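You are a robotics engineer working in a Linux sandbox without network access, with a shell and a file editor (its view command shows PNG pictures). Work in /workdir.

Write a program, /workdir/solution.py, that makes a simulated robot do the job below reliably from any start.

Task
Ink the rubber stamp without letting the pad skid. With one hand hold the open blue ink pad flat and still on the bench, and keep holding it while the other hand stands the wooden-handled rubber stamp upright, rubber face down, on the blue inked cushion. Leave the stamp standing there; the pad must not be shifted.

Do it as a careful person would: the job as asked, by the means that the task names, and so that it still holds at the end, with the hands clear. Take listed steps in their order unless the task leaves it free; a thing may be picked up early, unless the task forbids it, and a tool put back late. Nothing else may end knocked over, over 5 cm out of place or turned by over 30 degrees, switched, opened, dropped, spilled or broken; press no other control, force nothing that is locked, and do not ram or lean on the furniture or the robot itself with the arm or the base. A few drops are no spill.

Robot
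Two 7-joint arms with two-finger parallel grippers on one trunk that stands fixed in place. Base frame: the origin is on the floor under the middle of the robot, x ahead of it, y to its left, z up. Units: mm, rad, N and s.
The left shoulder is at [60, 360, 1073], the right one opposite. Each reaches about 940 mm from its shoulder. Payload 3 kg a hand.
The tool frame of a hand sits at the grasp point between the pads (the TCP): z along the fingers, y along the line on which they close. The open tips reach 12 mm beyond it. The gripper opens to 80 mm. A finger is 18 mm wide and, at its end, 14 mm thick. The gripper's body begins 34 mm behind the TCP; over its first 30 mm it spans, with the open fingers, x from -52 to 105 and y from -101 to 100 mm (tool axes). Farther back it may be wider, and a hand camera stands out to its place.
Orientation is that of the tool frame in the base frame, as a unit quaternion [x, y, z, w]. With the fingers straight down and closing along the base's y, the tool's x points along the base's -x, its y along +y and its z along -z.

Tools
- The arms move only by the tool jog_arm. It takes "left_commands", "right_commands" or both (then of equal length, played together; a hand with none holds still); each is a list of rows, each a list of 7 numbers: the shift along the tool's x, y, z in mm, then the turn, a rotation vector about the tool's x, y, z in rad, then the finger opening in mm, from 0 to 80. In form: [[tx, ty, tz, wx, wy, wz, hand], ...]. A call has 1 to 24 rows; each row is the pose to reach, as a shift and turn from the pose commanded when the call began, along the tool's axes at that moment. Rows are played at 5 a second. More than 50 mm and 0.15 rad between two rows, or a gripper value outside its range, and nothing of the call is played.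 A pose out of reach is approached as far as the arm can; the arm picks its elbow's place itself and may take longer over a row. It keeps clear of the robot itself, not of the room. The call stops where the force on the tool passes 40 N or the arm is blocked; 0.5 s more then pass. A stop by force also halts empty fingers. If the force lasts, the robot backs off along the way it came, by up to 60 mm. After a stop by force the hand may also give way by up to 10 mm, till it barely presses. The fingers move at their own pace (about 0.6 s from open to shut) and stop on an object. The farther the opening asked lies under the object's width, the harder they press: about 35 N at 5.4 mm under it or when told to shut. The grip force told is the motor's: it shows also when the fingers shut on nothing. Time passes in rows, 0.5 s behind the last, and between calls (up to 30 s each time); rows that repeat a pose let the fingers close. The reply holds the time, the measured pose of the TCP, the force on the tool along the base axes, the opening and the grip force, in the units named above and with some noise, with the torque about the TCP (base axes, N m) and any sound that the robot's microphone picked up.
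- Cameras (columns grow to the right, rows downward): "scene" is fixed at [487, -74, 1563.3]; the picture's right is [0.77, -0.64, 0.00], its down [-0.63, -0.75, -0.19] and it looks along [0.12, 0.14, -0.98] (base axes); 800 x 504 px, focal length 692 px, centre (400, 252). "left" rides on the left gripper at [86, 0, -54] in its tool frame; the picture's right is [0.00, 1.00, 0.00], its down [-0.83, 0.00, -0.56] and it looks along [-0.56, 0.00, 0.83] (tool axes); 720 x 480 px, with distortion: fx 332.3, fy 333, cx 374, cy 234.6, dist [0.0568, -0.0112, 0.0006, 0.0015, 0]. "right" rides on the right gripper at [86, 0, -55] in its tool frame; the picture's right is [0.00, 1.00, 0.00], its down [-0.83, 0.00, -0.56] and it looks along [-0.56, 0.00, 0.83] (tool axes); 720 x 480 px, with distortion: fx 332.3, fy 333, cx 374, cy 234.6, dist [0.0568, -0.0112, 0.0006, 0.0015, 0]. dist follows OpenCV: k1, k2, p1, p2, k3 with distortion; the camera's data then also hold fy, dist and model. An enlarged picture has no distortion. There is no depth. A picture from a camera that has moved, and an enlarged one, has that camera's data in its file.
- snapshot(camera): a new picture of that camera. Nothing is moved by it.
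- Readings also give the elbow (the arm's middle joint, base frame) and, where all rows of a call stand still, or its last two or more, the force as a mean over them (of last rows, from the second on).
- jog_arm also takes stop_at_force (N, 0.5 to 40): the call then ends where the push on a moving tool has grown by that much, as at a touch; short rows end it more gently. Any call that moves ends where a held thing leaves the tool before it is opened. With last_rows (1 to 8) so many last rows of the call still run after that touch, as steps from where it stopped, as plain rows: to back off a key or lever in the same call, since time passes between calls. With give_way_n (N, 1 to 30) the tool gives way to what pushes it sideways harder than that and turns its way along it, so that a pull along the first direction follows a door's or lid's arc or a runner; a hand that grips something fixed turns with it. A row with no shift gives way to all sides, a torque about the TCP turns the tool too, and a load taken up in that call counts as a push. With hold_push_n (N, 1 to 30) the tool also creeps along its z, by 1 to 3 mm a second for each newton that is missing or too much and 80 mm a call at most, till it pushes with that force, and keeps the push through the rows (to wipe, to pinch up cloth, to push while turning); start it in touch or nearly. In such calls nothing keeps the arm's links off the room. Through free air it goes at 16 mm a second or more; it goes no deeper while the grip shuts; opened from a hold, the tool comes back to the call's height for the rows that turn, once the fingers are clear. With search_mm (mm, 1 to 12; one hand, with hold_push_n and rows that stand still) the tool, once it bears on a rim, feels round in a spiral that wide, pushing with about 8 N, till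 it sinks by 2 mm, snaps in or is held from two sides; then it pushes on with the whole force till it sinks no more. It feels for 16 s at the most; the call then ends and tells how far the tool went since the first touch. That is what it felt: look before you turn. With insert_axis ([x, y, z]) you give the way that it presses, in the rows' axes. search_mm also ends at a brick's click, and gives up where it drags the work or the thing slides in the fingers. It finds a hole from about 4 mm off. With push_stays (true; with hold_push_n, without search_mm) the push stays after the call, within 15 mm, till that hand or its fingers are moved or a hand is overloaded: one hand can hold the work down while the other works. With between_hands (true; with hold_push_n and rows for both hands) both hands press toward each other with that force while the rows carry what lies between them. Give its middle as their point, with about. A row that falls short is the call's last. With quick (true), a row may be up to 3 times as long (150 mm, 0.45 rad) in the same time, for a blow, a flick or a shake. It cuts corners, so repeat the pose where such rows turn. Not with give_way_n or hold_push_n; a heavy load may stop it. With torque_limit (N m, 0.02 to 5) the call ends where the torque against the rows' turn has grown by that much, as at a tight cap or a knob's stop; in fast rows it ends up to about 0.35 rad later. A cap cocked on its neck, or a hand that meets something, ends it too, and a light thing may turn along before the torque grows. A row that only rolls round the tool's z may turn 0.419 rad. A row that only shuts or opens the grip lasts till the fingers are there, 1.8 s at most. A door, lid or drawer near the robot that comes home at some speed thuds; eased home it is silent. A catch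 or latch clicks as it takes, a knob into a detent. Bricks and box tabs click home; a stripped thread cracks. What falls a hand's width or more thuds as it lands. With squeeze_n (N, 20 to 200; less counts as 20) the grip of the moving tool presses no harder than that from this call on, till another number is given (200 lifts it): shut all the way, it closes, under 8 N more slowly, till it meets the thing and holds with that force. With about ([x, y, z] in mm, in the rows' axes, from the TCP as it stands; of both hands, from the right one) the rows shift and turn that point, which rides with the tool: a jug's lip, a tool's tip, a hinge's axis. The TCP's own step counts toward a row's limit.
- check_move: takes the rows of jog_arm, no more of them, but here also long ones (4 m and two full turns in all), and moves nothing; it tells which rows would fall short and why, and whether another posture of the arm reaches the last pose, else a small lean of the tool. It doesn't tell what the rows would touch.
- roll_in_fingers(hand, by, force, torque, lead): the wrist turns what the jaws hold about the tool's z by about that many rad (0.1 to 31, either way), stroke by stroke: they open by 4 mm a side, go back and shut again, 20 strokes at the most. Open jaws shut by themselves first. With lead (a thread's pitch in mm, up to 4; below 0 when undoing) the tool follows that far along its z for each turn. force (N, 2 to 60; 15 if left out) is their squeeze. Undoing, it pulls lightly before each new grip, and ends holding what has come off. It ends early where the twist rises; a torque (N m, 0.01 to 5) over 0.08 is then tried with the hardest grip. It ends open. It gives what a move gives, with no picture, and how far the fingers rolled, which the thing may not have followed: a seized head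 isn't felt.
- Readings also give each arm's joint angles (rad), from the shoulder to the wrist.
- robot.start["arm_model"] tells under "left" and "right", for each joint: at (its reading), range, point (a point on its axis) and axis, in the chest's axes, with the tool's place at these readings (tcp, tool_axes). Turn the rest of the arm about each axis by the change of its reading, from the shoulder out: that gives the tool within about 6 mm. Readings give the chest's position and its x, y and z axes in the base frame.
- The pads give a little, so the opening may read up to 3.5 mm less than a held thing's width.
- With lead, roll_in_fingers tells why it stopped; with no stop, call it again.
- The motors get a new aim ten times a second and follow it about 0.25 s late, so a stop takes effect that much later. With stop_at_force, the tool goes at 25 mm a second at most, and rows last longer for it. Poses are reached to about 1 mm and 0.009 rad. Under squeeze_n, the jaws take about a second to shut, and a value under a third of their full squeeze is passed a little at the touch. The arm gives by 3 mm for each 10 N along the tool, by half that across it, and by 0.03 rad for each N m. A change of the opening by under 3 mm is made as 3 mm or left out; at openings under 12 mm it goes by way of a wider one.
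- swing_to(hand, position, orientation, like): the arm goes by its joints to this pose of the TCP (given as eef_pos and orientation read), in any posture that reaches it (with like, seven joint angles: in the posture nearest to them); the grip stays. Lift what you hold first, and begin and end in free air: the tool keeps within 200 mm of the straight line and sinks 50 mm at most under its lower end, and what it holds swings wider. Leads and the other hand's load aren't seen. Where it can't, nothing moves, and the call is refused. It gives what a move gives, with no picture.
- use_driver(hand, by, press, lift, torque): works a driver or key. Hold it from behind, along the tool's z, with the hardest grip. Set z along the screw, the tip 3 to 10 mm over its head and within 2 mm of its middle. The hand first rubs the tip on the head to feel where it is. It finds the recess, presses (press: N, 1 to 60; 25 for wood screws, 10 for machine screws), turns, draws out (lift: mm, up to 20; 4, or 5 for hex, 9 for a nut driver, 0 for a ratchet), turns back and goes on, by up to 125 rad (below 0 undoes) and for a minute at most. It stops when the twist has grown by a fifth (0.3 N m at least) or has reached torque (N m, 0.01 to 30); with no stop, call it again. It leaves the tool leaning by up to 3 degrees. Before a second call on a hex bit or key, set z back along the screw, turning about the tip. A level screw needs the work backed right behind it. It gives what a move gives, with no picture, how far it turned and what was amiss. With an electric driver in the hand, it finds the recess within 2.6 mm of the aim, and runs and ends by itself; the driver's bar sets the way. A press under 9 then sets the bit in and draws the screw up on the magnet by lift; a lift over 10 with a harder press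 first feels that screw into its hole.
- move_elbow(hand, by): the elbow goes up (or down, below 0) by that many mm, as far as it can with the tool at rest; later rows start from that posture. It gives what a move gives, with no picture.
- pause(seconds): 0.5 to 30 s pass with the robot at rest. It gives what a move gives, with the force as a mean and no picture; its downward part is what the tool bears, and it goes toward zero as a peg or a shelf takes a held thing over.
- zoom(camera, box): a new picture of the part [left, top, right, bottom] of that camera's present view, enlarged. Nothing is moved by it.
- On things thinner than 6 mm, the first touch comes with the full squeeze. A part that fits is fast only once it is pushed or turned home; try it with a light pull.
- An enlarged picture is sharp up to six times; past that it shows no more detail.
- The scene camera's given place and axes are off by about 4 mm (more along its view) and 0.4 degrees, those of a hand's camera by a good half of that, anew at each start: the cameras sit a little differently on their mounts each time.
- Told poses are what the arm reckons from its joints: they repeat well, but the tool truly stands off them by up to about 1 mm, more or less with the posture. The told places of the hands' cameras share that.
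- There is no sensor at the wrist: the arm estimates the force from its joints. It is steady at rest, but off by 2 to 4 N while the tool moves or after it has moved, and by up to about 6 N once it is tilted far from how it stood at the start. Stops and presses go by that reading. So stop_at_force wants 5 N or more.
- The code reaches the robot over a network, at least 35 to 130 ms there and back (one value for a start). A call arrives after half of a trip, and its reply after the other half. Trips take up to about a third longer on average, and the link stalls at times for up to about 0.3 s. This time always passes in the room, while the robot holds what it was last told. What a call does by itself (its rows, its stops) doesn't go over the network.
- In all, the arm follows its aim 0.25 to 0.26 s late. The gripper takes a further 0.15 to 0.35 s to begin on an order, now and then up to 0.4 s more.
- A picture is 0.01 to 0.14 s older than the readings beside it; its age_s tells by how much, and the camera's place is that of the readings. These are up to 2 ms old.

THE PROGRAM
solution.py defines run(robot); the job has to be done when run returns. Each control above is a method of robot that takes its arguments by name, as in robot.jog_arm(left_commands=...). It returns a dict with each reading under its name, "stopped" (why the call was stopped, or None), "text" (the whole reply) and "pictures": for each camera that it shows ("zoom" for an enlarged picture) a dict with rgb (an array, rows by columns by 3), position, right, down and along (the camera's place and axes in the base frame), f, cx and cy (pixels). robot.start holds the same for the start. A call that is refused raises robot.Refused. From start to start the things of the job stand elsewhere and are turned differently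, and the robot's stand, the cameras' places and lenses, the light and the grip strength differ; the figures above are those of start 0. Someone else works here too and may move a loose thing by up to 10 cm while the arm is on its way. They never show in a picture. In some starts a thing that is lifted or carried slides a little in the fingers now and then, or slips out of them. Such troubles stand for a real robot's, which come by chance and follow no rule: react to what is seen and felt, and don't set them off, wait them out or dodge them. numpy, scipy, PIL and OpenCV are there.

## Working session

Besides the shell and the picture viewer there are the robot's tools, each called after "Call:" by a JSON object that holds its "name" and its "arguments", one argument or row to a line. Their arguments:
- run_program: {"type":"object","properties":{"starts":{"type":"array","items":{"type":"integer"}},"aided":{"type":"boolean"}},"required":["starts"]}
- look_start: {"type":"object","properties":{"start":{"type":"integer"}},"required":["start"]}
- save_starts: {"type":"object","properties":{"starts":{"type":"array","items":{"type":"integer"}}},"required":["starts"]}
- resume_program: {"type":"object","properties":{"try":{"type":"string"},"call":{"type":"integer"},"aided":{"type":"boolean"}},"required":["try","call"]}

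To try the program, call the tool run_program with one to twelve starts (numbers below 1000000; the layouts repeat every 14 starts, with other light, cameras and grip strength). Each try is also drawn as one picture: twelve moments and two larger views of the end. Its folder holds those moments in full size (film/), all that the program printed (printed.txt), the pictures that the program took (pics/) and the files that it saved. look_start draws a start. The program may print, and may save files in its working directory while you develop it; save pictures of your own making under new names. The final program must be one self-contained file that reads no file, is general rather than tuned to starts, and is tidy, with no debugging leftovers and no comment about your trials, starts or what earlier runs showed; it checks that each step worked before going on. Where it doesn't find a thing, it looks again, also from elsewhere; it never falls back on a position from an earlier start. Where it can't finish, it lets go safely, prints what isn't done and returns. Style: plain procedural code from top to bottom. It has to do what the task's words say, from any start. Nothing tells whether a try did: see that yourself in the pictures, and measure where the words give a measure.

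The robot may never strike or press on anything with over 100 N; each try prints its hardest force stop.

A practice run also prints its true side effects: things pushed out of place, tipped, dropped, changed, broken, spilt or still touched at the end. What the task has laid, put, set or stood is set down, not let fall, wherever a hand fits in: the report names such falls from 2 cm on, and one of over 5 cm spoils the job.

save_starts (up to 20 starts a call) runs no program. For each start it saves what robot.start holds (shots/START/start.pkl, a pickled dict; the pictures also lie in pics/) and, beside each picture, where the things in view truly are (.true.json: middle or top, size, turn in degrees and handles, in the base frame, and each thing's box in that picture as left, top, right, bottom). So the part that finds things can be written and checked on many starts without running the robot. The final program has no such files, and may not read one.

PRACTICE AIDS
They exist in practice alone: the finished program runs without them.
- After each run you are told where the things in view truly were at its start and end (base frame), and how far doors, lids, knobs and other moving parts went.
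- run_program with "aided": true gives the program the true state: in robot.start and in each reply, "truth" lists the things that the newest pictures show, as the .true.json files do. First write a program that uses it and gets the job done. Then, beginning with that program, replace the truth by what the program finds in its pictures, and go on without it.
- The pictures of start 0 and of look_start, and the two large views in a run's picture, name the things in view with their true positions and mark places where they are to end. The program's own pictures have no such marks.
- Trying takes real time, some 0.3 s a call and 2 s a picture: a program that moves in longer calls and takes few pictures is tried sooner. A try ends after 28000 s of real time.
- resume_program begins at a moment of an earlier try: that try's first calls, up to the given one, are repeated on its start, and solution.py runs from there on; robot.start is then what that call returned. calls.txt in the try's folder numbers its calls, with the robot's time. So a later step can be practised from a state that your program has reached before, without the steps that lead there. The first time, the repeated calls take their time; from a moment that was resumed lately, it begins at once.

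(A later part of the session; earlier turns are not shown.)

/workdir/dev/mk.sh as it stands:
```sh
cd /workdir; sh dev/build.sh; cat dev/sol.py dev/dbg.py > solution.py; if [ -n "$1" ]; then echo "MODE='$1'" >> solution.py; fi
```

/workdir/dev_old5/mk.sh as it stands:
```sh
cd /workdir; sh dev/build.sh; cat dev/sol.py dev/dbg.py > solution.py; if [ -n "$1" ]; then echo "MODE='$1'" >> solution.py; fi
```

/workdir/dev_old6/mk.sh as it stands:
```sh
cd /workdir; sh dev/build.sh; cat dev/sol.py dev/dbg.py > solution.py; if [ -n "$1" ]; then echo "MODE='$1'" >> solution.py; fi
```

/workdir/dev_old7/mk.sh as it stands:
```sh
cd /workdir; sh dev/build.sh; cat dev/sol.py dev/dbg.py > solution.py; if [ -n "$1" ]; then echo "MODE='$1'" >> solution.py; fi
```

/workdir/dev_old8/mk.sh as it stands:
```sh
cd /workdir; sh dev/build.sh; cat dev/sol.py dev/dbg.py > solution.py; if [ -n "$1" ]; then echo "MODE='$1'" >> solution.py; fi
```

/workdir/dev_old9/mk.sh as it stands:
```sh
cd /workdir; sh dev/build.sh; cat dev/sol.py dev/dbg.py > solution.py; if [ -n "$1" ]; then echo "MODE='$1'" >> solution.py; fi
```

View /workdir/runs/054_start194/film.png

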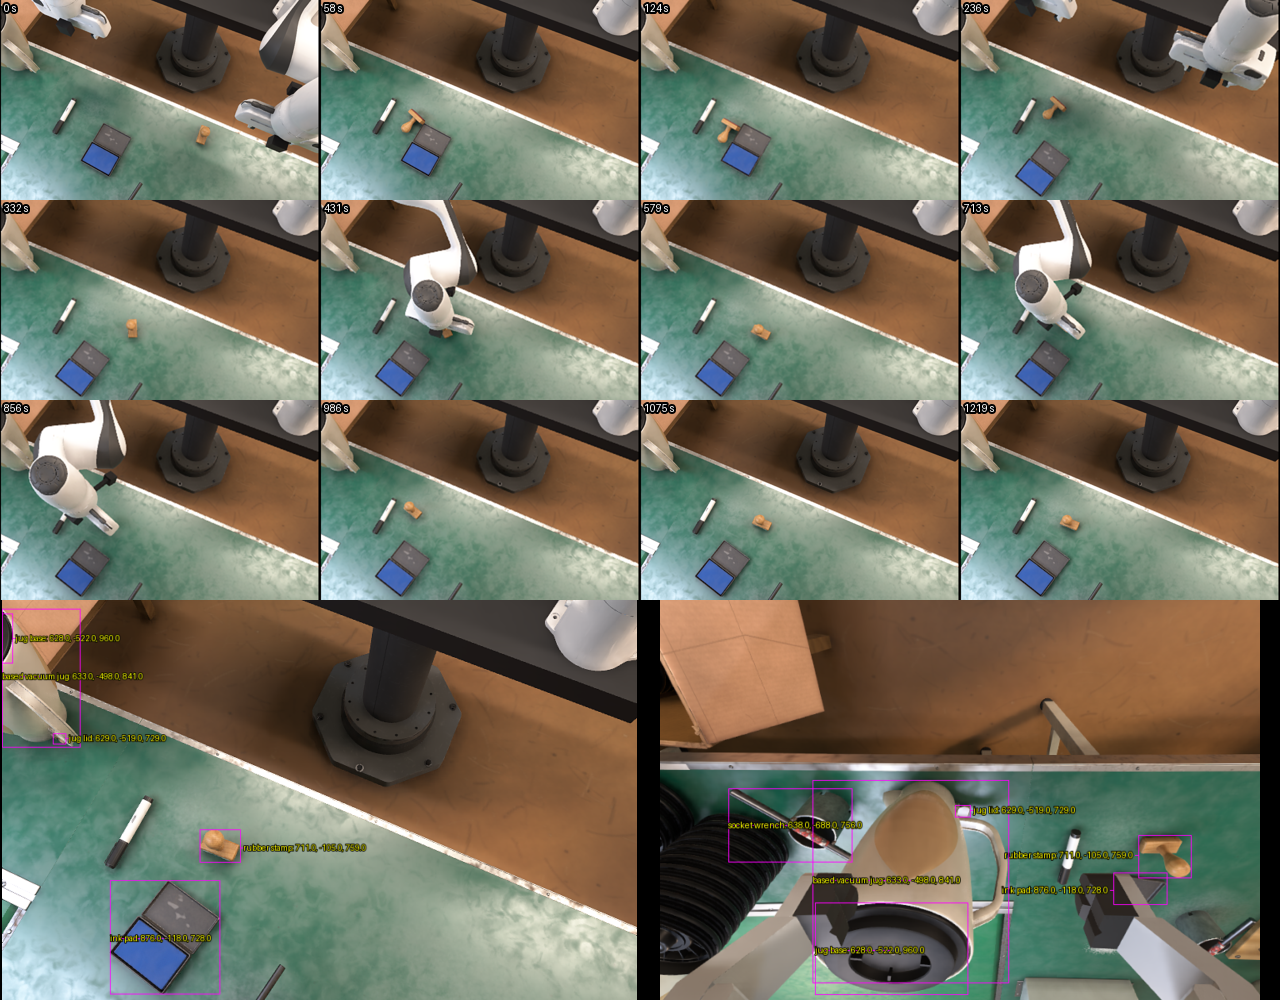

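```bash
cd /workdir; awk '{printf "%s:%s:%s ", $1,$2,substr($4,1,4)} NR%16==0{print ""}' runs/054_start194/calls.txt | head -24; ls runs/054_start194 runs/054_start194/pics | head -80; cat runs/054_start194/pics/$(ls runs/054_start194/pics | grep json | sed -n 5p)
```

```text
1:30.0:chec 2:32.0:jog_ 3:35.6:jog_ 4:35.6:snap 5:39.0:jog_ 6:39.1:snap 7:40.4:jog_ 8:42.2:jog_ 9:43.5:jog_ 10:47.6:jog_ 11:49.4:jog_ 12:53.3:jog_ 13:58.2:swin 14:58.2:snap 15:58.3:snap 16:58.4:snap 
17:64.8:jog_ 18:66.8:jog_ 19:66.8:snap 20:66.9:snap 21:97.0:chec 22:99.0:jog_ 23:104.4:jog_ 24:105.7:jog_ 25:105.7:snap 26:108.5:jog_ 27:108.5:snap 28:110.9:jog_ 29:112.2:jog_ 30:113.8:jog_ 31:115.6:jog_ 32:117.3:jog_ 
33:122.7:jog_ 34:123.8:jog_ 35:125.3:swin 36:125.3:snap 37:125.4:snap 38:125.6:snap 39:133.4:jog_ 40:136.1:jog_ 41:136.1:snap 42:136.2:snap 43:166.3:chec 44:168.3:jog_ 45:173.8:jog_ 46:176.3:jog_ 47:176.3:snap 48:179.1:jog_ 
49:179.2:snap 50:181.6:jog_ 51:182.9:jog_ 52:184.5:jog_ 53:186.1:jog_ 54:188.3:jog_ 55:190.1:jog_ 56:195.0:jog_ 57:195.1:snap 58:195.2:snap 59:195.3:snap 60:203.3:jog_ 61:205.3:jog_ 62:205.3:snap 63:205.5:snap 64:235.5:chec 
65:238.3:jog_ 66:243.7:jog_ 67:245.2:jog_ 68:245.2:snap 69:247.7:jog_ 70:247.8:snap 71:249.8:jog_ 72:251.0:jog_ 73:252.4:jog_ 74:253.9:jog_ 75:256.2:jog_ 76:260.2:jog_ 77:260.2:snap 78:261.6:jog_ 79:261.6:snap 80:264.5:jog_ 
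81:265.6:jog_ 82:267.0:jog_ 83:268.8:jog_ 84:274.1:jog_ 85:275.3:jog_ 86:275.3:snap 87:275.5:snap 88:275.6:snap 89:295.9:chec 90:296.0:chec 91:296.0:chec 92:296.1:chec 93:296.1:chec 94:296.2:chec 95:296.2:chec 96:296.3:chec 
97:296.3:chec 98:296.4:chec 99:296.4:chec 100:296.5:chec 101:296.5:chec 102:306.5:chec 103:310.3:jog_ 104:310.3:snap 105:313.4:jog_ 106:313.4:snap 107:314.4:jog_ 108:316.5:jog_ 109:317.9:jog_ 110:319.2:jog_ 111:319.9:jog_ 112:320.0:snap 
113:321.0:jog_ 114:321.1:snap 115:324.2:jog_ 116:325.4:jog_ 117:326.9:jog_ 118:328.7:jog_ 119:332.2:jog_ 120:333.6:swin 121:333.6:snap 122:333.8:snap 123:333.9:snap 124:354.1:chec 125:354.2:chec 126:354.2:chec 127:354.3:chec 128:354.4:chec 
129:354.4:chec 130:354.4:chec 131:354.5:chec 132:354.6:chec 133:354.6:chec 134:354.6:chec 135:354.7:chec 136:366.2:chec 137:370.1:jog_ 138:370.2:snap 139:373.6:jog_ 140:373.7:snap 141:374.6:jog_ 142:376.6:jog_ 143:377.9:jog_ 144:379.7:jog_ 
145:381.5:jog_ 146:384.8:jog_ 147:384.9:snap 148:385.0:snap 149:385.1:snap 150:408.3:chec 151:408.4:chec 152:408.4:chec 153:408.4:chec 154:408.5:chec 155:408.6:chec 156:408.6:chec 157:408.6:chec 158:408.7:chec 159:408.7:chec 160:408.8:chec 
161:408.8:chec 162:408.9:chec 163:408.9:chec 164:409.0:chec 165:409.0:chec 166:420.2:chec 167:424.1:jog_ 168:424.2:snap 169:427.4:jog_ 170:427.5:snap 171:428.7:jog_ 172:430.7:jog_ 173:432.0:jog_ 174:434.6:jog_ 175:436.1:jog_ 176:436.1:snap 
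177:437.2:jog_ 178:437.3:snap 179:440.5:jog_ 180:442.1:jog_ 181:443.8:jog_ 182:446.8:jog_ 183:446.8:snap 184:446.9:snap 185:447.0:snap 186:464.0:chec 187:464.1:chec 188:464.1:chec 189:464.1:chec 190:464.2:chec 191:464.2:chec 192:464.3:chec 
193:464.3:chec 194:464.4:chec 195:464.4:chec 196:475.2:chec 197:478.7:jog_ 198:478.7:snap 199:481.9:jog_ 200:482.0:snap 201:483.0:jog_ 202:485.1:jog_ 203:486.6:jog_ 204:488.3:jog_ 205:492.0:jog_ 206:492.1:snap 207:492.2:snap 208:492.3:snap 
209:512.2:chec 210:512.3:chec 211:512.3:chec 212:512.4:chec 213:512.4:chec 214:512.5:chec 215:512.5:chec 216:512.6:chec 217:512.6:chec 218:512.7:chec 219:512.7:chec 220:512.8:chec 221:523.2:chec 222:527.3:jog_ 223:527.3:snap 224:530.5:jog_ 
225:530.6:snap 226:531.6:jog_ 227:533.7:jog_ 228:535.1:jog_ 229:536.6:jog_ 230:538.2:jog_ 231:538.3:snap 232:539.7:jog_ 233:539.7:snap 234:543.0:jog_ 235:544.6:jog_ 236:546.5:jog_ 237:550.2:jog_ 238:550.2:snap 239:550.4:snap 240:550.4:snap 
241:571.3:chec 242:571.4:chec 243:571.4:chec 244:571.5:chec 245:571.5:chec 246:571.6:chec 247:571.6:chec 248:571.7:chec 249:571.7:chec 250:571.8:chec 251:571.8:chec 252:571.9:chec 253:571.9:chec 254:572.0:chec 255:572.0:chec 256:572.1:chec 
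257:579.3:chec 258:583.4:jog_ 259:583.5:snap 260:586.9:jog_ 261:587.0:snap 262:587.9:jog_ 263:589.8:jog_ 264:591.2:jog_ 265:592.4:jog_ 266:594.2:jog_ 267:598.5:jog_ 268:598.5:snap 269:598.6:snap 270:598.7:snap 271:611.1:chec 272:611.1:chec 
273:611.2:chec 274:611.2:chec 275:611.3:chec 276:611.3:chec 277:611.4:chec 278:611.4:chec 279:611.4:chec 280:611.5:chec 281:611.5:chec 282:611.6:chec 283:611.6:chec 284:618.7:chec 285:622.7:jog_ 286:622.8:snap 287:626.1:jog_ 288:626.1:snap 
289:627.3:jog_ 290:629.1:jog_ 291:630.4:jog_ 292:632.2:jog_ 293:634.0:jog_ 294:637.7:jog_ 295:637.8:snap 296:637.8:snap 297:637.9:snap 298:649.6:chec 299:649.9:chec 300:649.9:chec 301:650.0:chec 302:650.0:chec 303:650.1:chec 304:650.1:chec 
305:650.1:chec 306:650.2:chec 307:650.2:chec 308:650.3:chec 309:650.3:chec 310:657.6:chec 311:662.5:jog_ 312:662.5:snap 313:665.6:jog_ 314:665.6:snap 315:666.5:jog_ 316:668.3:jog_ 317:669.6:jog_ 318:670.9:jog_ 319:672.7:jog_ 320:676.2:jog_ 
321:676.3:snap 322:676.4:snap 323:676.5:snap 324:691.9:chec 325:692.0:chec 326:692.0:chec 327:692.1:chec 328:692.1:chec 329:692.2:chec 330:692.2:chec 331:692.2:chec 332:692.3:chec 333:692.4:chec 334:692.4:chec 335:692.5:chec 336:692.5:chec 
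337:692.5:chec 338:692.6:chec 339:692.6:chec 340:692.7:chec 341:692.7:chec 342:692.8:chec 343:700.4:chec 344:704.3:jog_ 345:704.4:snap 346:707.5:jog_ 347:707.5:snap 348:708.5:jog_ 349:710.2:jog_ 350:711.5:jog_ 351:713.3:jog_ 352:714.0:jog_ 
353:714.1:snap 354:715.2:jog_ 355:715.3:snap 356:718.3:jog_ 357:719.9:jog_ 358:721.8:jog_ 359:725.7:jog_ 360:725.7:snap 361:725.8:snap 362:725.9:snap 363:739.5:chec 364:739.5:chec 365:739.6:chec 366:739.6:chec 367:739.7:chec 368:739.7:chec 
369:739.9:chec 370:739.9:chec 371:740.0:chec 372:740.0:chec 373:740.1:chec 374:740.1:chec 375:740.3:chec 376:740.4:chec 377:740.4:chec 378:748.5:chec 379:752.0:jog_ 380:752.1:snap 381:755.5:jog_ 382:755.5:snap 383:757.2:jog_ 384:759.0:jog_ 
runs/054_start194:
calls.txt
film
film.png
pics
printed.txt
solution.py

runs/054_start194/pics:
000_left.json
000_left.png
000_right.json
000_right.png
000_scene.json
000_scene.png
006_right.json
006_right.png
008_right.json
008_right.png
019_scene.json
019_scene.png
020_left.json
020_left.png
021_right.json
021_right.png
025_left.json
025_left.png
026_right.json
026_right.png
033_right.json
033_right.png
035_right.json
035_right.png
047_scene.json
047_scene.png
048_left.json
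048_left.png
049_right.json
049_right.png
053_left.json
053_left.png
054_right.json
054_right.png
061_right.json
061_right.png
063_right.json
063_right.png
072_scene.json
072_scene.png
073_left.json
073_left.png
074_right.json
074_right.png
077_left.json
077_left.png
078_right.json
078_right.png
085_right.json
085_right.png
087_right.json
087_right.png
095_right.json
095_right.png
097_right.json
097_right.png
105_scene.json
105_scene.png
106_left.json
106_left.png
107_right.json
107_right.png
124_right.json
124_right.png
127_right.json
127_right.png
133_right.json
133_right.png
135_right.json
135_right.png
143_scene.json
{"position": [510.6, 187.1, 782.2], "right": [-0.0631, 0.998, -0.0016], "down": [0.4347, 0.0289, 0.9001], "along": [0.8984, 0.0561, -0.4356], "f": 332.3, "cx": 374.0, "cy": 234.6, "fy": 333.0, "dist": [0.0568, -0.0112, 0.0006, 0.0015, 0], "model": "radial", "age_s": 0.125}
```

View /workdir/runs/054_start190/film.png

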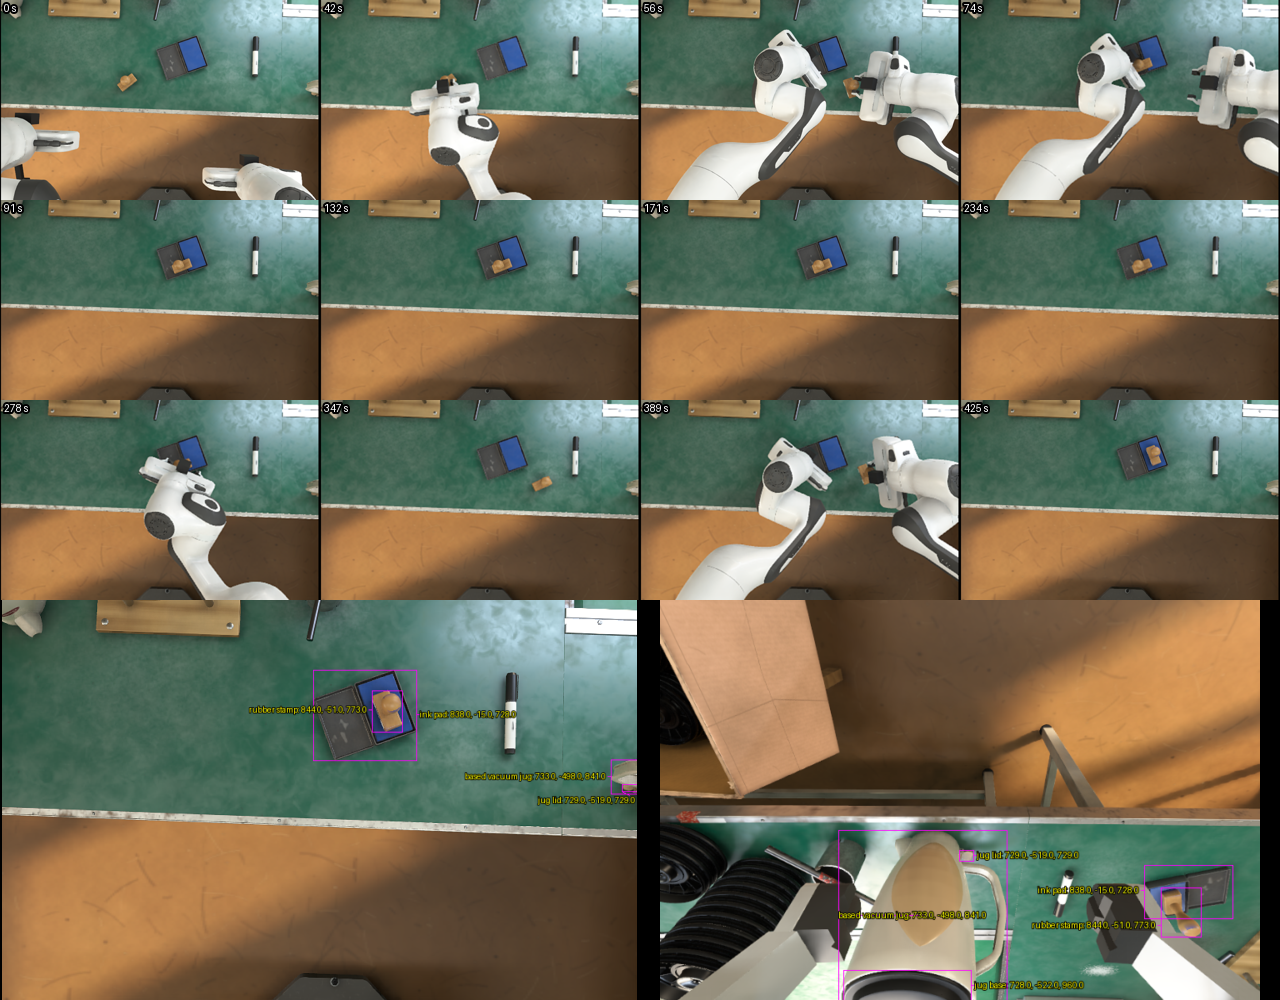

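```bash
cd /workdir; sh dev/mk.sh; awk '{printf "%s:%s:%s ", $1,$2,substr($4,1,4)} NR%16==0{print ""}' runs/054_start190/calls.txt | head -8; ls runs/054_start190/pics | grep png | tr '\n' ' '
```

```text
1:30.1:chec 2:31.9:jog_ 3:35.5:jog_ 4:35.6:snap 5:38.9:jog_ 6:39.0:snap 7:40.4:jog_ 8:42.2:jog_ 9:43.6:jog_ 10:47.2:jog_ 11:52.1:jog_ 12:52.2:snap 13:55.0:jog_ 14:55.1:snap 15:55.9:snap 16:56.1:snap 
17:59.0:jog_ 18:59.2:snap 19:59.4:snap 20:59.6:snap 21:61.5:jog_ 22:64.4:jog_ 23:66.6:jog_ 24:66.7:snap 25:67.5:snap 26:67.7:snap 27:67.8:snap 28:71.0:jog_ 29:74.0:jog_ 30:78.8:jog_ 31:83.8:swin 32:85.6:jog_ 
33:90.4:jog_ 34:90.5:snap 35:90.7:snap 36:90.9:snap 37:121.0:chec 38:125.7:jog_ 39:125.8:snap 40:128.1:jog_ 41:131.9:jog_ 42:132.1:snap 43:132.2:snap 44:132.5:snap 45:160.2:chec 46:164.6:jog_ 47:164.7:snap 48:167.0:jog_ 
49:171.0:jog_ 50:171.1:snap 51:171.3:snap 52:171.5:snap 53:201.7:chec 54:221.7:chec 55:227.1:jog_ 56:227.2:snap 57:229.4:jog_ 58:234.2:jog_ 59:234.3:snap 60:234.5:snap 61:234.7:snap 62:263.3:chec 63:278.2:jog_ 64:278.3:snap 
65:280.6:jog_ 66:284.4:jog_ 67:284.6:snap 68:284.8:snap 69:285.0:snap 70:311.1:chec 71:320.7:chec 72:325.1:jog_ 73:325.2:snap 74:327.9:jog_ 75:328.0:snap 76:329.0:jog_ 77:330.8:jog_ 78:332.2:jog_ 79:334.5:jog_ 80:335.3:jog_ 
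81:335.4:snap 82:337.5:jog_ 83:337.6:snap 84:340.6:jog_ 85:342.2:jog_ 86:344.1:jog_ 87:347.3:jog_ 88:348.7:swin 89:348.8:snap 90:349.0:snap 91:349.1:snap 92:363.0:chec 93:366.6:jog_ 94:366.7:snap 95:369.8:jog_ 96:369.9:snap 
97:371.0:jog_ 98:373.0:jog_ 99:374.4:jog_ 100:378.1:jog_ 101:382.8:jog_ 102:382.9:snap 103:384.6:jog_ 104:384.7:snap 105:385.3:snap 106:387.7:jog_ 107:387.8:snap 108:387.9:snap 109:389.4:jog_ 110:392.7:jog_ 111:394.9:jog_ 112:395.0:snap 
113:395.5:snap 114:398.4:jog_ 115:398.5:snap 116:399.0:snap 117:400.5:jog_ 118:402.9:jog_ 119:404.5:jog_ 120:407.6:jog_ 121:412.9:jog_ 122:418.4:swin 123:420.3:jog_ 124:424.4:jog_ 125:424.5:snap 126:424.7:snap 127:424.9:snap 000_left.png 000_right.png 000_scene.png 006_right.png 008_right.png 016_left.png 019_left.png 020_right.png 021_scene.png 023_left.png 024_right.png 025_scene.png 030_right.png 031_right.png 032_left.png 033_scene.png 043_scene.png 044_left.png 045_right.png 049_right.png 053_scene.png 054_left.png 055_right.png 059_right.png 063_scene.png 064_left.png 065_right.png 071_left.png 075_scene.png 076_left.png 077_right.png 082_right.png 085_scene.png 086_left.png 087_right.png 092_right.png 095_right.png 101_right.png 103_right.png 110_scene.png 111_left.png 112_right.png 115_right.png 118_right.png 124_left.png 126_left.png 127_right.png 129_left.png 130_right.png 135_right.png 136_right.png 138_right.png 139_right.png 149_scene.png 150_left.png 151_right.png 
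```

Call:
{"name": "save_starts", "arguments": {
  "starts": [190,194]
}}

```text
shots/190: start.pkl, pics/000_scene.true.json, pics/000_right.true.json, pics/000_left.true.json
shots/194: start.pkl, pics/000_scene.true.json, pics/000_right.true.json, pics/000_left.true.json
```

```bash
cd /workdir && cp dev/final_v2.py solution.py && cmp dev/sol.py solution.py; wc -l solution.py; ls dev; ls runs | tail -15; cat dev/build.sh dev/mk.sh
```

```text
1109 solution.py
base.py
build.sh
cases.py
common.py
dbg.py
final_v1.py
final_v2.py
mk.sh
mkres.sh
mont.py
p1_see.py
p2_arm.py
p3_plan.py
p4_run.py
res.py
sol.py
stats.py
t10.py
t11.py
t12.py
t13.py
t14.py
t15.py
t16.py
t17.py
t18.py
t19.py
t2.py
t20.py
t21.py
t22.py
t23.py
t24.py
t25.py
t26.py
t27.py
t28.py
t29.py
t3.py
t4.py
t5.py
t6.py
t7.py
t8.py
t9.py
t_see.py
053_start181
053_start182
053_start183
054_start184
054_start185
054_start186
054_start187
054_start188
054_start189
054_start190
054_start191
054_start192
054_start193
054_start194
054_start195
cd /workdir; cat dev/p1_see.py dev/p2_arm.py dev/p3_plan.py dev/p4_run.py > dev/sol.py 2>/dev/null
cd /workdir; sh dev/build.sh; cat dev/sol.py dev/dbg.py > solution.py; if [ -n "$1" ]; then echo "MODE='$1'" >> solution.py; fi
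```

```bash
cd /workdir && cat dev/p3_plan.py
```

```text
# ---------------------------------------------------------------- planning

CARRY_HEIGHT = 33.0
TRAVEL_HEIGHT = 125.0
RELEASE_OPENING = 56.0
HOLD_FORCE = 8
MAX_COST = 420.0
PARK = {"left": (np.array([430.0, 450.0, 1050.0]), FINGERS_DOWN),
        "right": (np.array([430.0, -450.0, 1050.0]), FINGERS_DOWN)}
HAND_CORNERS = np.array([[x, y * side, z] for side in (-1, 1) for x, y, z in
                         [(20, 101, -34), (-20, 101, -34), (-52, 21, -44), (100, 14, -48), (114, 14, -67)]], float)

# All grasps of the knob that are considered, as poses of the tool in the stamp's frame.
GRASP_YAWS, GRASP_LEANS, GRASP_ROLLS = combinations(
    CIRCLE, np.radians([-115, -90, -80, -68, -45, -35, -22, -10, 0, 10, 20, 30, 38, 45, 50]), np.radians([-20, 0, 20]))
GRASP_ROTS = tool_rot(GRASP_YAWS, GRASP_LEANS, GRASP_ROLLS)
GRASP_PLACES = KNOB - 4 * UP - 3 * np.cos(GRASP_LEANS)[:, None] * GRASP_ROTS[:, :, 2]

# Where the pad can be held down (x, y, z, cost): on its open lid or, if need be, on an end of its tray.
HOLD_SPOTS = ([(x, LID_MIDDLE + y, LID_FLOOR, 0.1 * np.hypot(x, y)) for x in (-33, 0, 33) for y in (-13, 0, 14)]
              + [(x, y, CUSHION_TOP + 1, 70) for x in (-43, 43) for y in (-20, 0, 20)])


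def other(hand):
    return HANDS[hand == "left"]


def tool_pose(job, hand):
    return np.array(job["now"][hand + "_eef_pos"]), Rotation.from_quat(job["now"][hand + "_orientation"]).as_matrix()


def park_joints(arm):
    return solve_arm(arm, *(part[None] for part in PARK[arm["hand"]]))[0]


def judge(job, hand, positions, rots, opening):
    """The cost of each tool pose (reach, limits, other things, the bench, blocked poses) and the arm's balls there."""
    joints, cost = solve_arm(job["arms"][hand], positions, rots)
    balls = arm_balls(job["arms"][hand], joints, opening)
    room = (job["clutter"].query(balls[..., :3], distance_upper_bound=110)[0] - balls[..., 3]).min(1)
    corners = positions[:, None] + HAND_CORNERS @ rots.transpose(0, 2, 1)
    lows = np.hstack([corners[..., 2] - 10 * over_pad(job["pad"], corners, 5),
                      np.where(balls[..., 3] > 45, balls[..., 2] - balls[..., 3] - 10, np.inf)])
    tips = positions[:, 2] + 12 * rots[:, 2, 2] - (opening / 2 + 7) * np.abs(rots[:, 2, 1])
    clearance = np.minimum(lows.min(1), tips + 12) - job["bench"]
    cost += (25 - room).clip(0) + 4 * (5 - room).clip(0) + 5 * (15 - clearance).clip(0)
    for position, rot in job["blocked"][hand]:
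        cost += 100 * ((np.linalg.norm(positions - position, axis=1) < 30) & (np.sum(rots * rot, (1, 2)) > 2.9))
    return np.where(clearance < 8, np.inf, cost), balls


def judge_way(job, hand, poses, opening):
    legs = [between(hand, a, b, np.linspace(0, 1, 7)) for a, b in zip(poses, poses[1:])]
    cost, balls = judge(job, hand, *map(np.concatenate, zip(*legs)), opening)
    return cost.max(), balls


def gap_cost(gap):
    return (35 - gap).clip(0) + 4 * (18 - gap).clip(0) + 200 * (5 - gap).clip(0)


def trail_cost(job, places):
    """The cost of carrying the stamp to places.

    A short way is best, off the pad, other things and the bench's edge, and where a fallen stamp stays in reach.
    """
    start = np.append(job["stamp"][0][:2], job["bench"])
    trail = np.linspace(start + CARRY_HEIGHT * UP, places, 12)
    reach = np.min([np.linalg.norm(places[..., :2] - arm["point"][1, :2], axis=-1) for arm in job["arms"].values()], 0)
    return (0.04 * np.linalg.norm(places - start, axis=-1) + 30 * over_pad(job["pad"], trail, 20).mean(0)
            + 2 * (45 - job["clutter"].query(trail)[0].min(0)).clip(0)
            + 0.5 * (110 - grid_value(job["inside"], places)).clip(0) + 0.15 * (reach - 720).clip(0))


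def cheapest(options):
    return sorted((option for option in options if option["cost"] < MAX_COST), key=lambda option: option["cost"])


def approach(pick):
    return [shifted(pick, TRAVEL_HEIGHT * UP), shifted(pick, 18 * UP - 45 * pick[1][:, 2])]


def lifted(stamp, grasp):
    """The tool's pose with the stamp lifted; a lying stamp goes higher, so that its block can swing down."""
    return shifted(compose(stamp, grasp), CARRY_HEIGHT * (1 + 0.4 * np.sin(tilt_of(stamp[1]))) * UP)


def carry_start(job, grasp):
    return tool_pose(job, job["carrier"]) if job["carrier"] else lifted(job["stamp"], grasp)


def untipped(hand, start, end, share):
    """The tool's pose after that share of the way and the turn from start to end, but as high and tipped as before."""
    positions, rots = between(hand, start, level_with(end, start), [share])
    return positions[0], tool_rot(tool_angles(hand, rots[0])[0], *tool_angles(hand, start[1])[1:])


def leaving(pose, aside):
    """The way of the open hand off the knob, and then out from beside the other hand."""
    backed = shifted(pose, -42 * pose[1][:, 2])
    return [backed, shifted(backed, 0.3 * aside + 25 * UP), shifted(backed, aside + 70 * UP)]


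def judge_picks(job, hand):
    """The cost of each grasp of the stamp where it is; of a stamp in the hand, only its present grasp counts."""
    if job["carrier"]:
        likeness = np.sum(GRASP_ROTS * job["grasp"][1], (1, 2))
        return np.where((likeness >= max(likeness.max(), 1 + 2 * np.cos(0.15))) & (hand == job["carrier"]), 0, np.inf)
    rots = job["stamp"][1] @ GRASP_ROTS
    cost = judge(job, hand, to_base(job["stamp"], GRASP_PLACES), rots, 80)[0]
    cost[np.abs(rots[:, 2, 1]) > 0.36] = np.inf
    return cost + 2 * np.abs(tool_angles(hand, rots)[0])


def judge_fetch(job, hand, grasp):
    """The cost of the hand's way to the stamp, with the other hand parked."""
    if job["carrier"]:
        return 0.0
    pick = compose(job["stamp"], grasp)
    cost, balls = judge_way(job, hand, [tool_pose(job, hand), *approach(pick), pick], 80)
    return 0.5 * cost + gap_cost(gaps(job["parked"][other(hand)], balls).min() - 10)


def list_grasps(job, hand, pick_costs):
    """Ways to take the stamp by its knob and stand it on the cushion, the cheapest first."""
    pad, options = job["pad"], []
    pick_yaws, set_yaws = (tool_angles(hand, pose[1] @ GRASP_ROTS)[0] for pose in (job["stamp"], pad))
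    for along in (-10, 0, 10):
        middle = np.array([along, 0, CUSHION_TOP])
        set_costs, balls = judge(job, hand, to_base(pad, middle + GRASP_PLACES), pad[1] @ GRASP_ROTS, RELEASE_OPENING)
        set_costs += 25 * GRASP_LEANS ** 2 + 200 * GRASP_ROLLS ** 2 + 0.8 * abs(along)
        for i in np.flatnonzero(set_costs < MAX_COST):
            twists = GRASP_YAWS[i] - GRASP_YAWS
            askew = np.abs(np.sin(twists))
            costs = pick_costs + 4 * np.abs(pick_yaws - set_yaws[i]) + 70 * askew
            costs[(askew > 0.3) | (GRASP_LEANS != GRASP_LEANS[i]) | (GRASP_ROLLS != GRASP_ROLLS[i])] = np.inf
            k = costs.argmin()
            options.append(dict(cost=costs[k] + set_costs[i], grasp=(GRASP_PLACES[k], GRASP_ROTS[k]),
                                goal=(middle, turn("z", twists[k])), balls=balls[i]))
    return cheapest(options)


def list_holds(job, hand):
    """Ways to press the shut fingertips on the pad, the cheapest first."""
    pad = job["pad"]
    spots, yaws, leans, rolls = combinations(
        HOLD_SPOTS, CIRCLE, np.radians([-45, -40, -30, -15, 2, 15, 24, 28]), np.radians([-12, 0, 12]))
    rots = tool_rot(yaws, leans, rolls)
    places = spots[:, :3] + np.outer(np.abs(rots[:, 2, :2]) @ [7, 12], UP) - 12 * rots[:, :, 2]
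    costs, balls = judge(job, hand, to_base(pad, places), pad[1] @ rots, 0)
    costs += spots[:, 3] + 25 * leans ** 2 + 300 * rolls ** 2 + 2 * np.abs(tool_angles(hand, pad[1] @ rots)[0])
    costs += 8 * (8 - grid_value(job["inside"], to_base(pad, spots[:, :3]))).clip(0)
    return cheapest(dict(cost=costs[i], hold=(places[i], rots[i]), balls=balls[i]) for i in range(len(costs)))


def pair_costs(job, grasps, holds):
    """The cost of each grasp with each hold, by the room that the holding hand leaves to the stamp and its hand."""
    hold_balls = np.array([hold["balls"] for hold in holds])
    stamps = np.vstack([stamp_balls(compose(job["pad"], grasp["goal"])) for grasp in grasps])
    room = np.minimum(gaps([grasp["balls"] for grasp in grasps], hold_balls), gaps(stamps, hold_balls) + 6)
    return gap_cost(room) + np.add.outer([grasp["cost"] for grasp in grasps], [hold["cost"] for hold in holds])


def list_pairs(job, stamper, pick_costs):
    """Grasps and holds that fit side by side at the pad: the best of a sample, bettered by turns."""
    grasps = list_grasps(job, stamper, pick_costs)[:1200]
    holds = list_holds(job, other(stamper))[:3000] if grasps else []
    if not holds:
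        return []
    some_grasps, some_holds = grasps[::1 + len(grasps) // 150], holds[::1 + len(holds) // 350]
    seeds, pairs = [some_grasps[i] for i in np.argsort(pair_costs(job, some_grasps, some_holds).min(1))[:8]], {}
    for _ in range(2):
        partners = np.unique(pair_costs(job, seeds, holds).argmin(1))
        costs = pair_costs(job, grasps, [holds[j] for j in partners])
        for column, j in enumerate(partners):
            for i in np.argsort(costs[:, column])[:3]:
                pairs[i, j] = dict(grasps[i], cost=costs[i, column], hold=holds[j]["hold"],
                                   stamper=stamper, holder=other(stamper))
        seeds = [grasps[i] for i in np.unique(costs.argmin(0))]
    return list(pairs.values())


def add_ways(job, plan):
    """Choose where the stamp waits beside the pad while the other hand comes, and add the cost of all ways."""
    stamper, holder, pad = plan["stamper"], plan["holder"], job["pad"]
    hold, goal = compose(pad, plan["hold"]), compose(pad, plan["goal"])
    start, down = carry_start(job, plan["grasp"]), compose(goal, plan["grasp"])
    over = shifted(down, (CARRY_HEIGHT - CUSHION_TOP) * UP)
    come_cost, come = judge_way(job, holder, [PARK[holder], shifted(hold, TRAVEL_HEIGHT * UP), hold], 0)
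    common = plan["cost"] + 0.5 * come_cost + judge_fetch(job, stamper, plan["grasp"])
    best = dict(plan, cost=np.inf)
    for angle, distance in zip(*combinations(CIRCLE[::2], (120, 170))):
        aside = distance * np.array([np.cos(angle), np.sin(angle), 0])
        foot = goal[0] + aside
        if over_pad(pad, foot, 45) or grid_value(job["inside"], foot) < 40 or common > MAX_COST:
            continue
        carry_cost, carry = judge_way(job, stamper, [start, shifted(over, aside), over], KNOB_WIDTH)
        leave_cost, leave = judge_way(job, stamper, [down, *leaving(down, aside), PARK[stamper]], RELEASE_OPENING)
        passing = min(gaps(come[-1:], carry[7:]).min(), gaps(come[-1:], leave).min(),
                      gaps(stamp_balls((np.linspace(foot, goal[0], 7)[:, None], goal[1])), come[-1:]).min() + 6)
        cost = (common + 0.5 * max(carry_cost, leave_cost) + trail_cost(job, foot) + 0.04 * distance
                + gap_cost(min(gaps(carry[7:8], come).min(), gaps(job["parked"][holder], carry).min()) - 10)
                + 0.5 * gap_cost(passing))
        if cost < best["cost"]:
            best = dict(plan, cost=cost, aside=aside)
    return best


def list_plans(job):
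    plans = []
    for pair in cheapest(pair for hand in HANDS for pair in list_pairs(job, hand, judge_picks(job, hand)))[:25]:
        if len(plans) >= 5 and pair["cost"] + 15 > min(plan["cost"] for plan in plans):
            break
        plans.append(add_ways(job, pair))
    return cheapest(plans)


def list_picks(job, rot):
    """The best grasps of each hand, as (cost, hand, grasp), for a stamp that is to be put down turned by rot."""
    if job["carrier"]:
        return [(0.0, job["carrier"], job["grasp"])]
    slants = 25 * np.arccos(-(rot @ GRASP_ROTS)[:, 2, 2].clip(-1, 1)) ** 2 + 200 * GRASP_ROLLS ** 2
    costs = {hand: judge_picks(job, hand) + slants for hand in HANDS}
    return [(costs[hand][k], hand, (GRASP_PLACES[k], GRASP_ROTS[k]))
            for hand in HANDS for k in np.argsort(costs[hand])[:16] if costs[hand][k] < MAX_COST]


def judge_carry(job, hand, start, end, share):
    """The cost of a way on which the stamp is tipped after that share of it; the later, the easier for the wrist."""
    cost, balls = judge_way(job, hand, [start, untipped(hand, start, end, share), end], KNOB_WIDTH)
    return 0.5 * min(cost, MAX_COST) + gap_cost(gaps(job["parked"][other(hand)], balls).min() - 10) + 30 * (1 - share)


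def list_moves(job, rest, wanted):
    """Ways to put the stamp on bare bench, away from tall things, where the wanted pair's grasp can be taken next.

    rest is the stamp's pose there, but for its place and its yaw.
    """
    spots = grid([job["bench"] + rest[0][2]])[::6, ::6, 0][job["bare"][::6, ::6] > 48 + 2 * rest[0][2]]
    spots, turns = combinations(spots[~over_pad(job["pad"], spots, 70 + 2 * rest[0][2])],
                                turn("z", CIRCLE[:, None]) @ rest[1])
    if not len(spots):
        return []

    def judge_spots(hand, grasp):
        return judge(job, hand, spots + turns @ grasp[0], turns @ grasp[1], 80)[0]

    spot_costs = trail_cost(job, spots) + 0.04 * np.linalg.norm(spots - job["pad"][0], axis=1)
    spot_costs += 0.6 * (170 - job["clutter"].query(spots * [1, 1, 0] + (job["bench"] + 230) * UP)[0]).clip(0)
    if wanted:
        spot_costs += judge_spots(wanted["stamper"], wanted["grasp"]).clip(0, 150)
    spots, turns, spot_costs = (values[np.argsort(spot_costs)[:500]] for values in (spots, turns, spot_costs))
    options = []
    for pick_cost, hand, grasp in list_picks(job, rest[1]):
        start = carry_start(job, grasp)
        costs = spot_costs + judge_spots(hand, grasp)
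        costs += 4 * np.abs(tool_angles(hand, turns @ grasp[1])[0] - tool_angles(hand, start[1])[0])
        goal = spots[costs.argmin()], turns[costs.argmin()]
        carry_cost, share = min((judge_carry(job, hand, start, lifted(goal, grasp), share), share)
                                for share in (0, 0.5, 1))
        options.append(dict(cost=pick_cost + costs.min() + judge_fetch(job, hand, grasp) + carry_cost,
                            stamper=hand, grasp=grasp, goal=goal, tip_from=share))
    return cheapest(options)


def list_restands(job, wanted):
    """Ways to stand the stamp on the bench and, in case it lies too badly for that, to turn it round first."""
    stands = list_moves(job, (np.zeros(3), np.eye(3)), wanted)[:8]
    if job["carrier"] or tilt_of(job["stamp"][1]) < 1:
        return stands
    k = np.argmin((job["stamp"][1] @ GRASP_ROTS)[:, 2, 2] + (GRASP_LEANS < np.radians(-70)))
    lying, next_grasp = shifted(job["stamp"], -job["bench"] * UP), (GRASP_PLACES[k], GRASP_ROTS[k])
    turns = cheapest(option for hand in HANDS
                     for option in list_moves(job, lying, dict(stamper=hand, grasp=next_grasp)))[:8]
    return stands + turns if stands and (stands[0]["cost"] < 200 or job["restands"]) else turns + stands
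```

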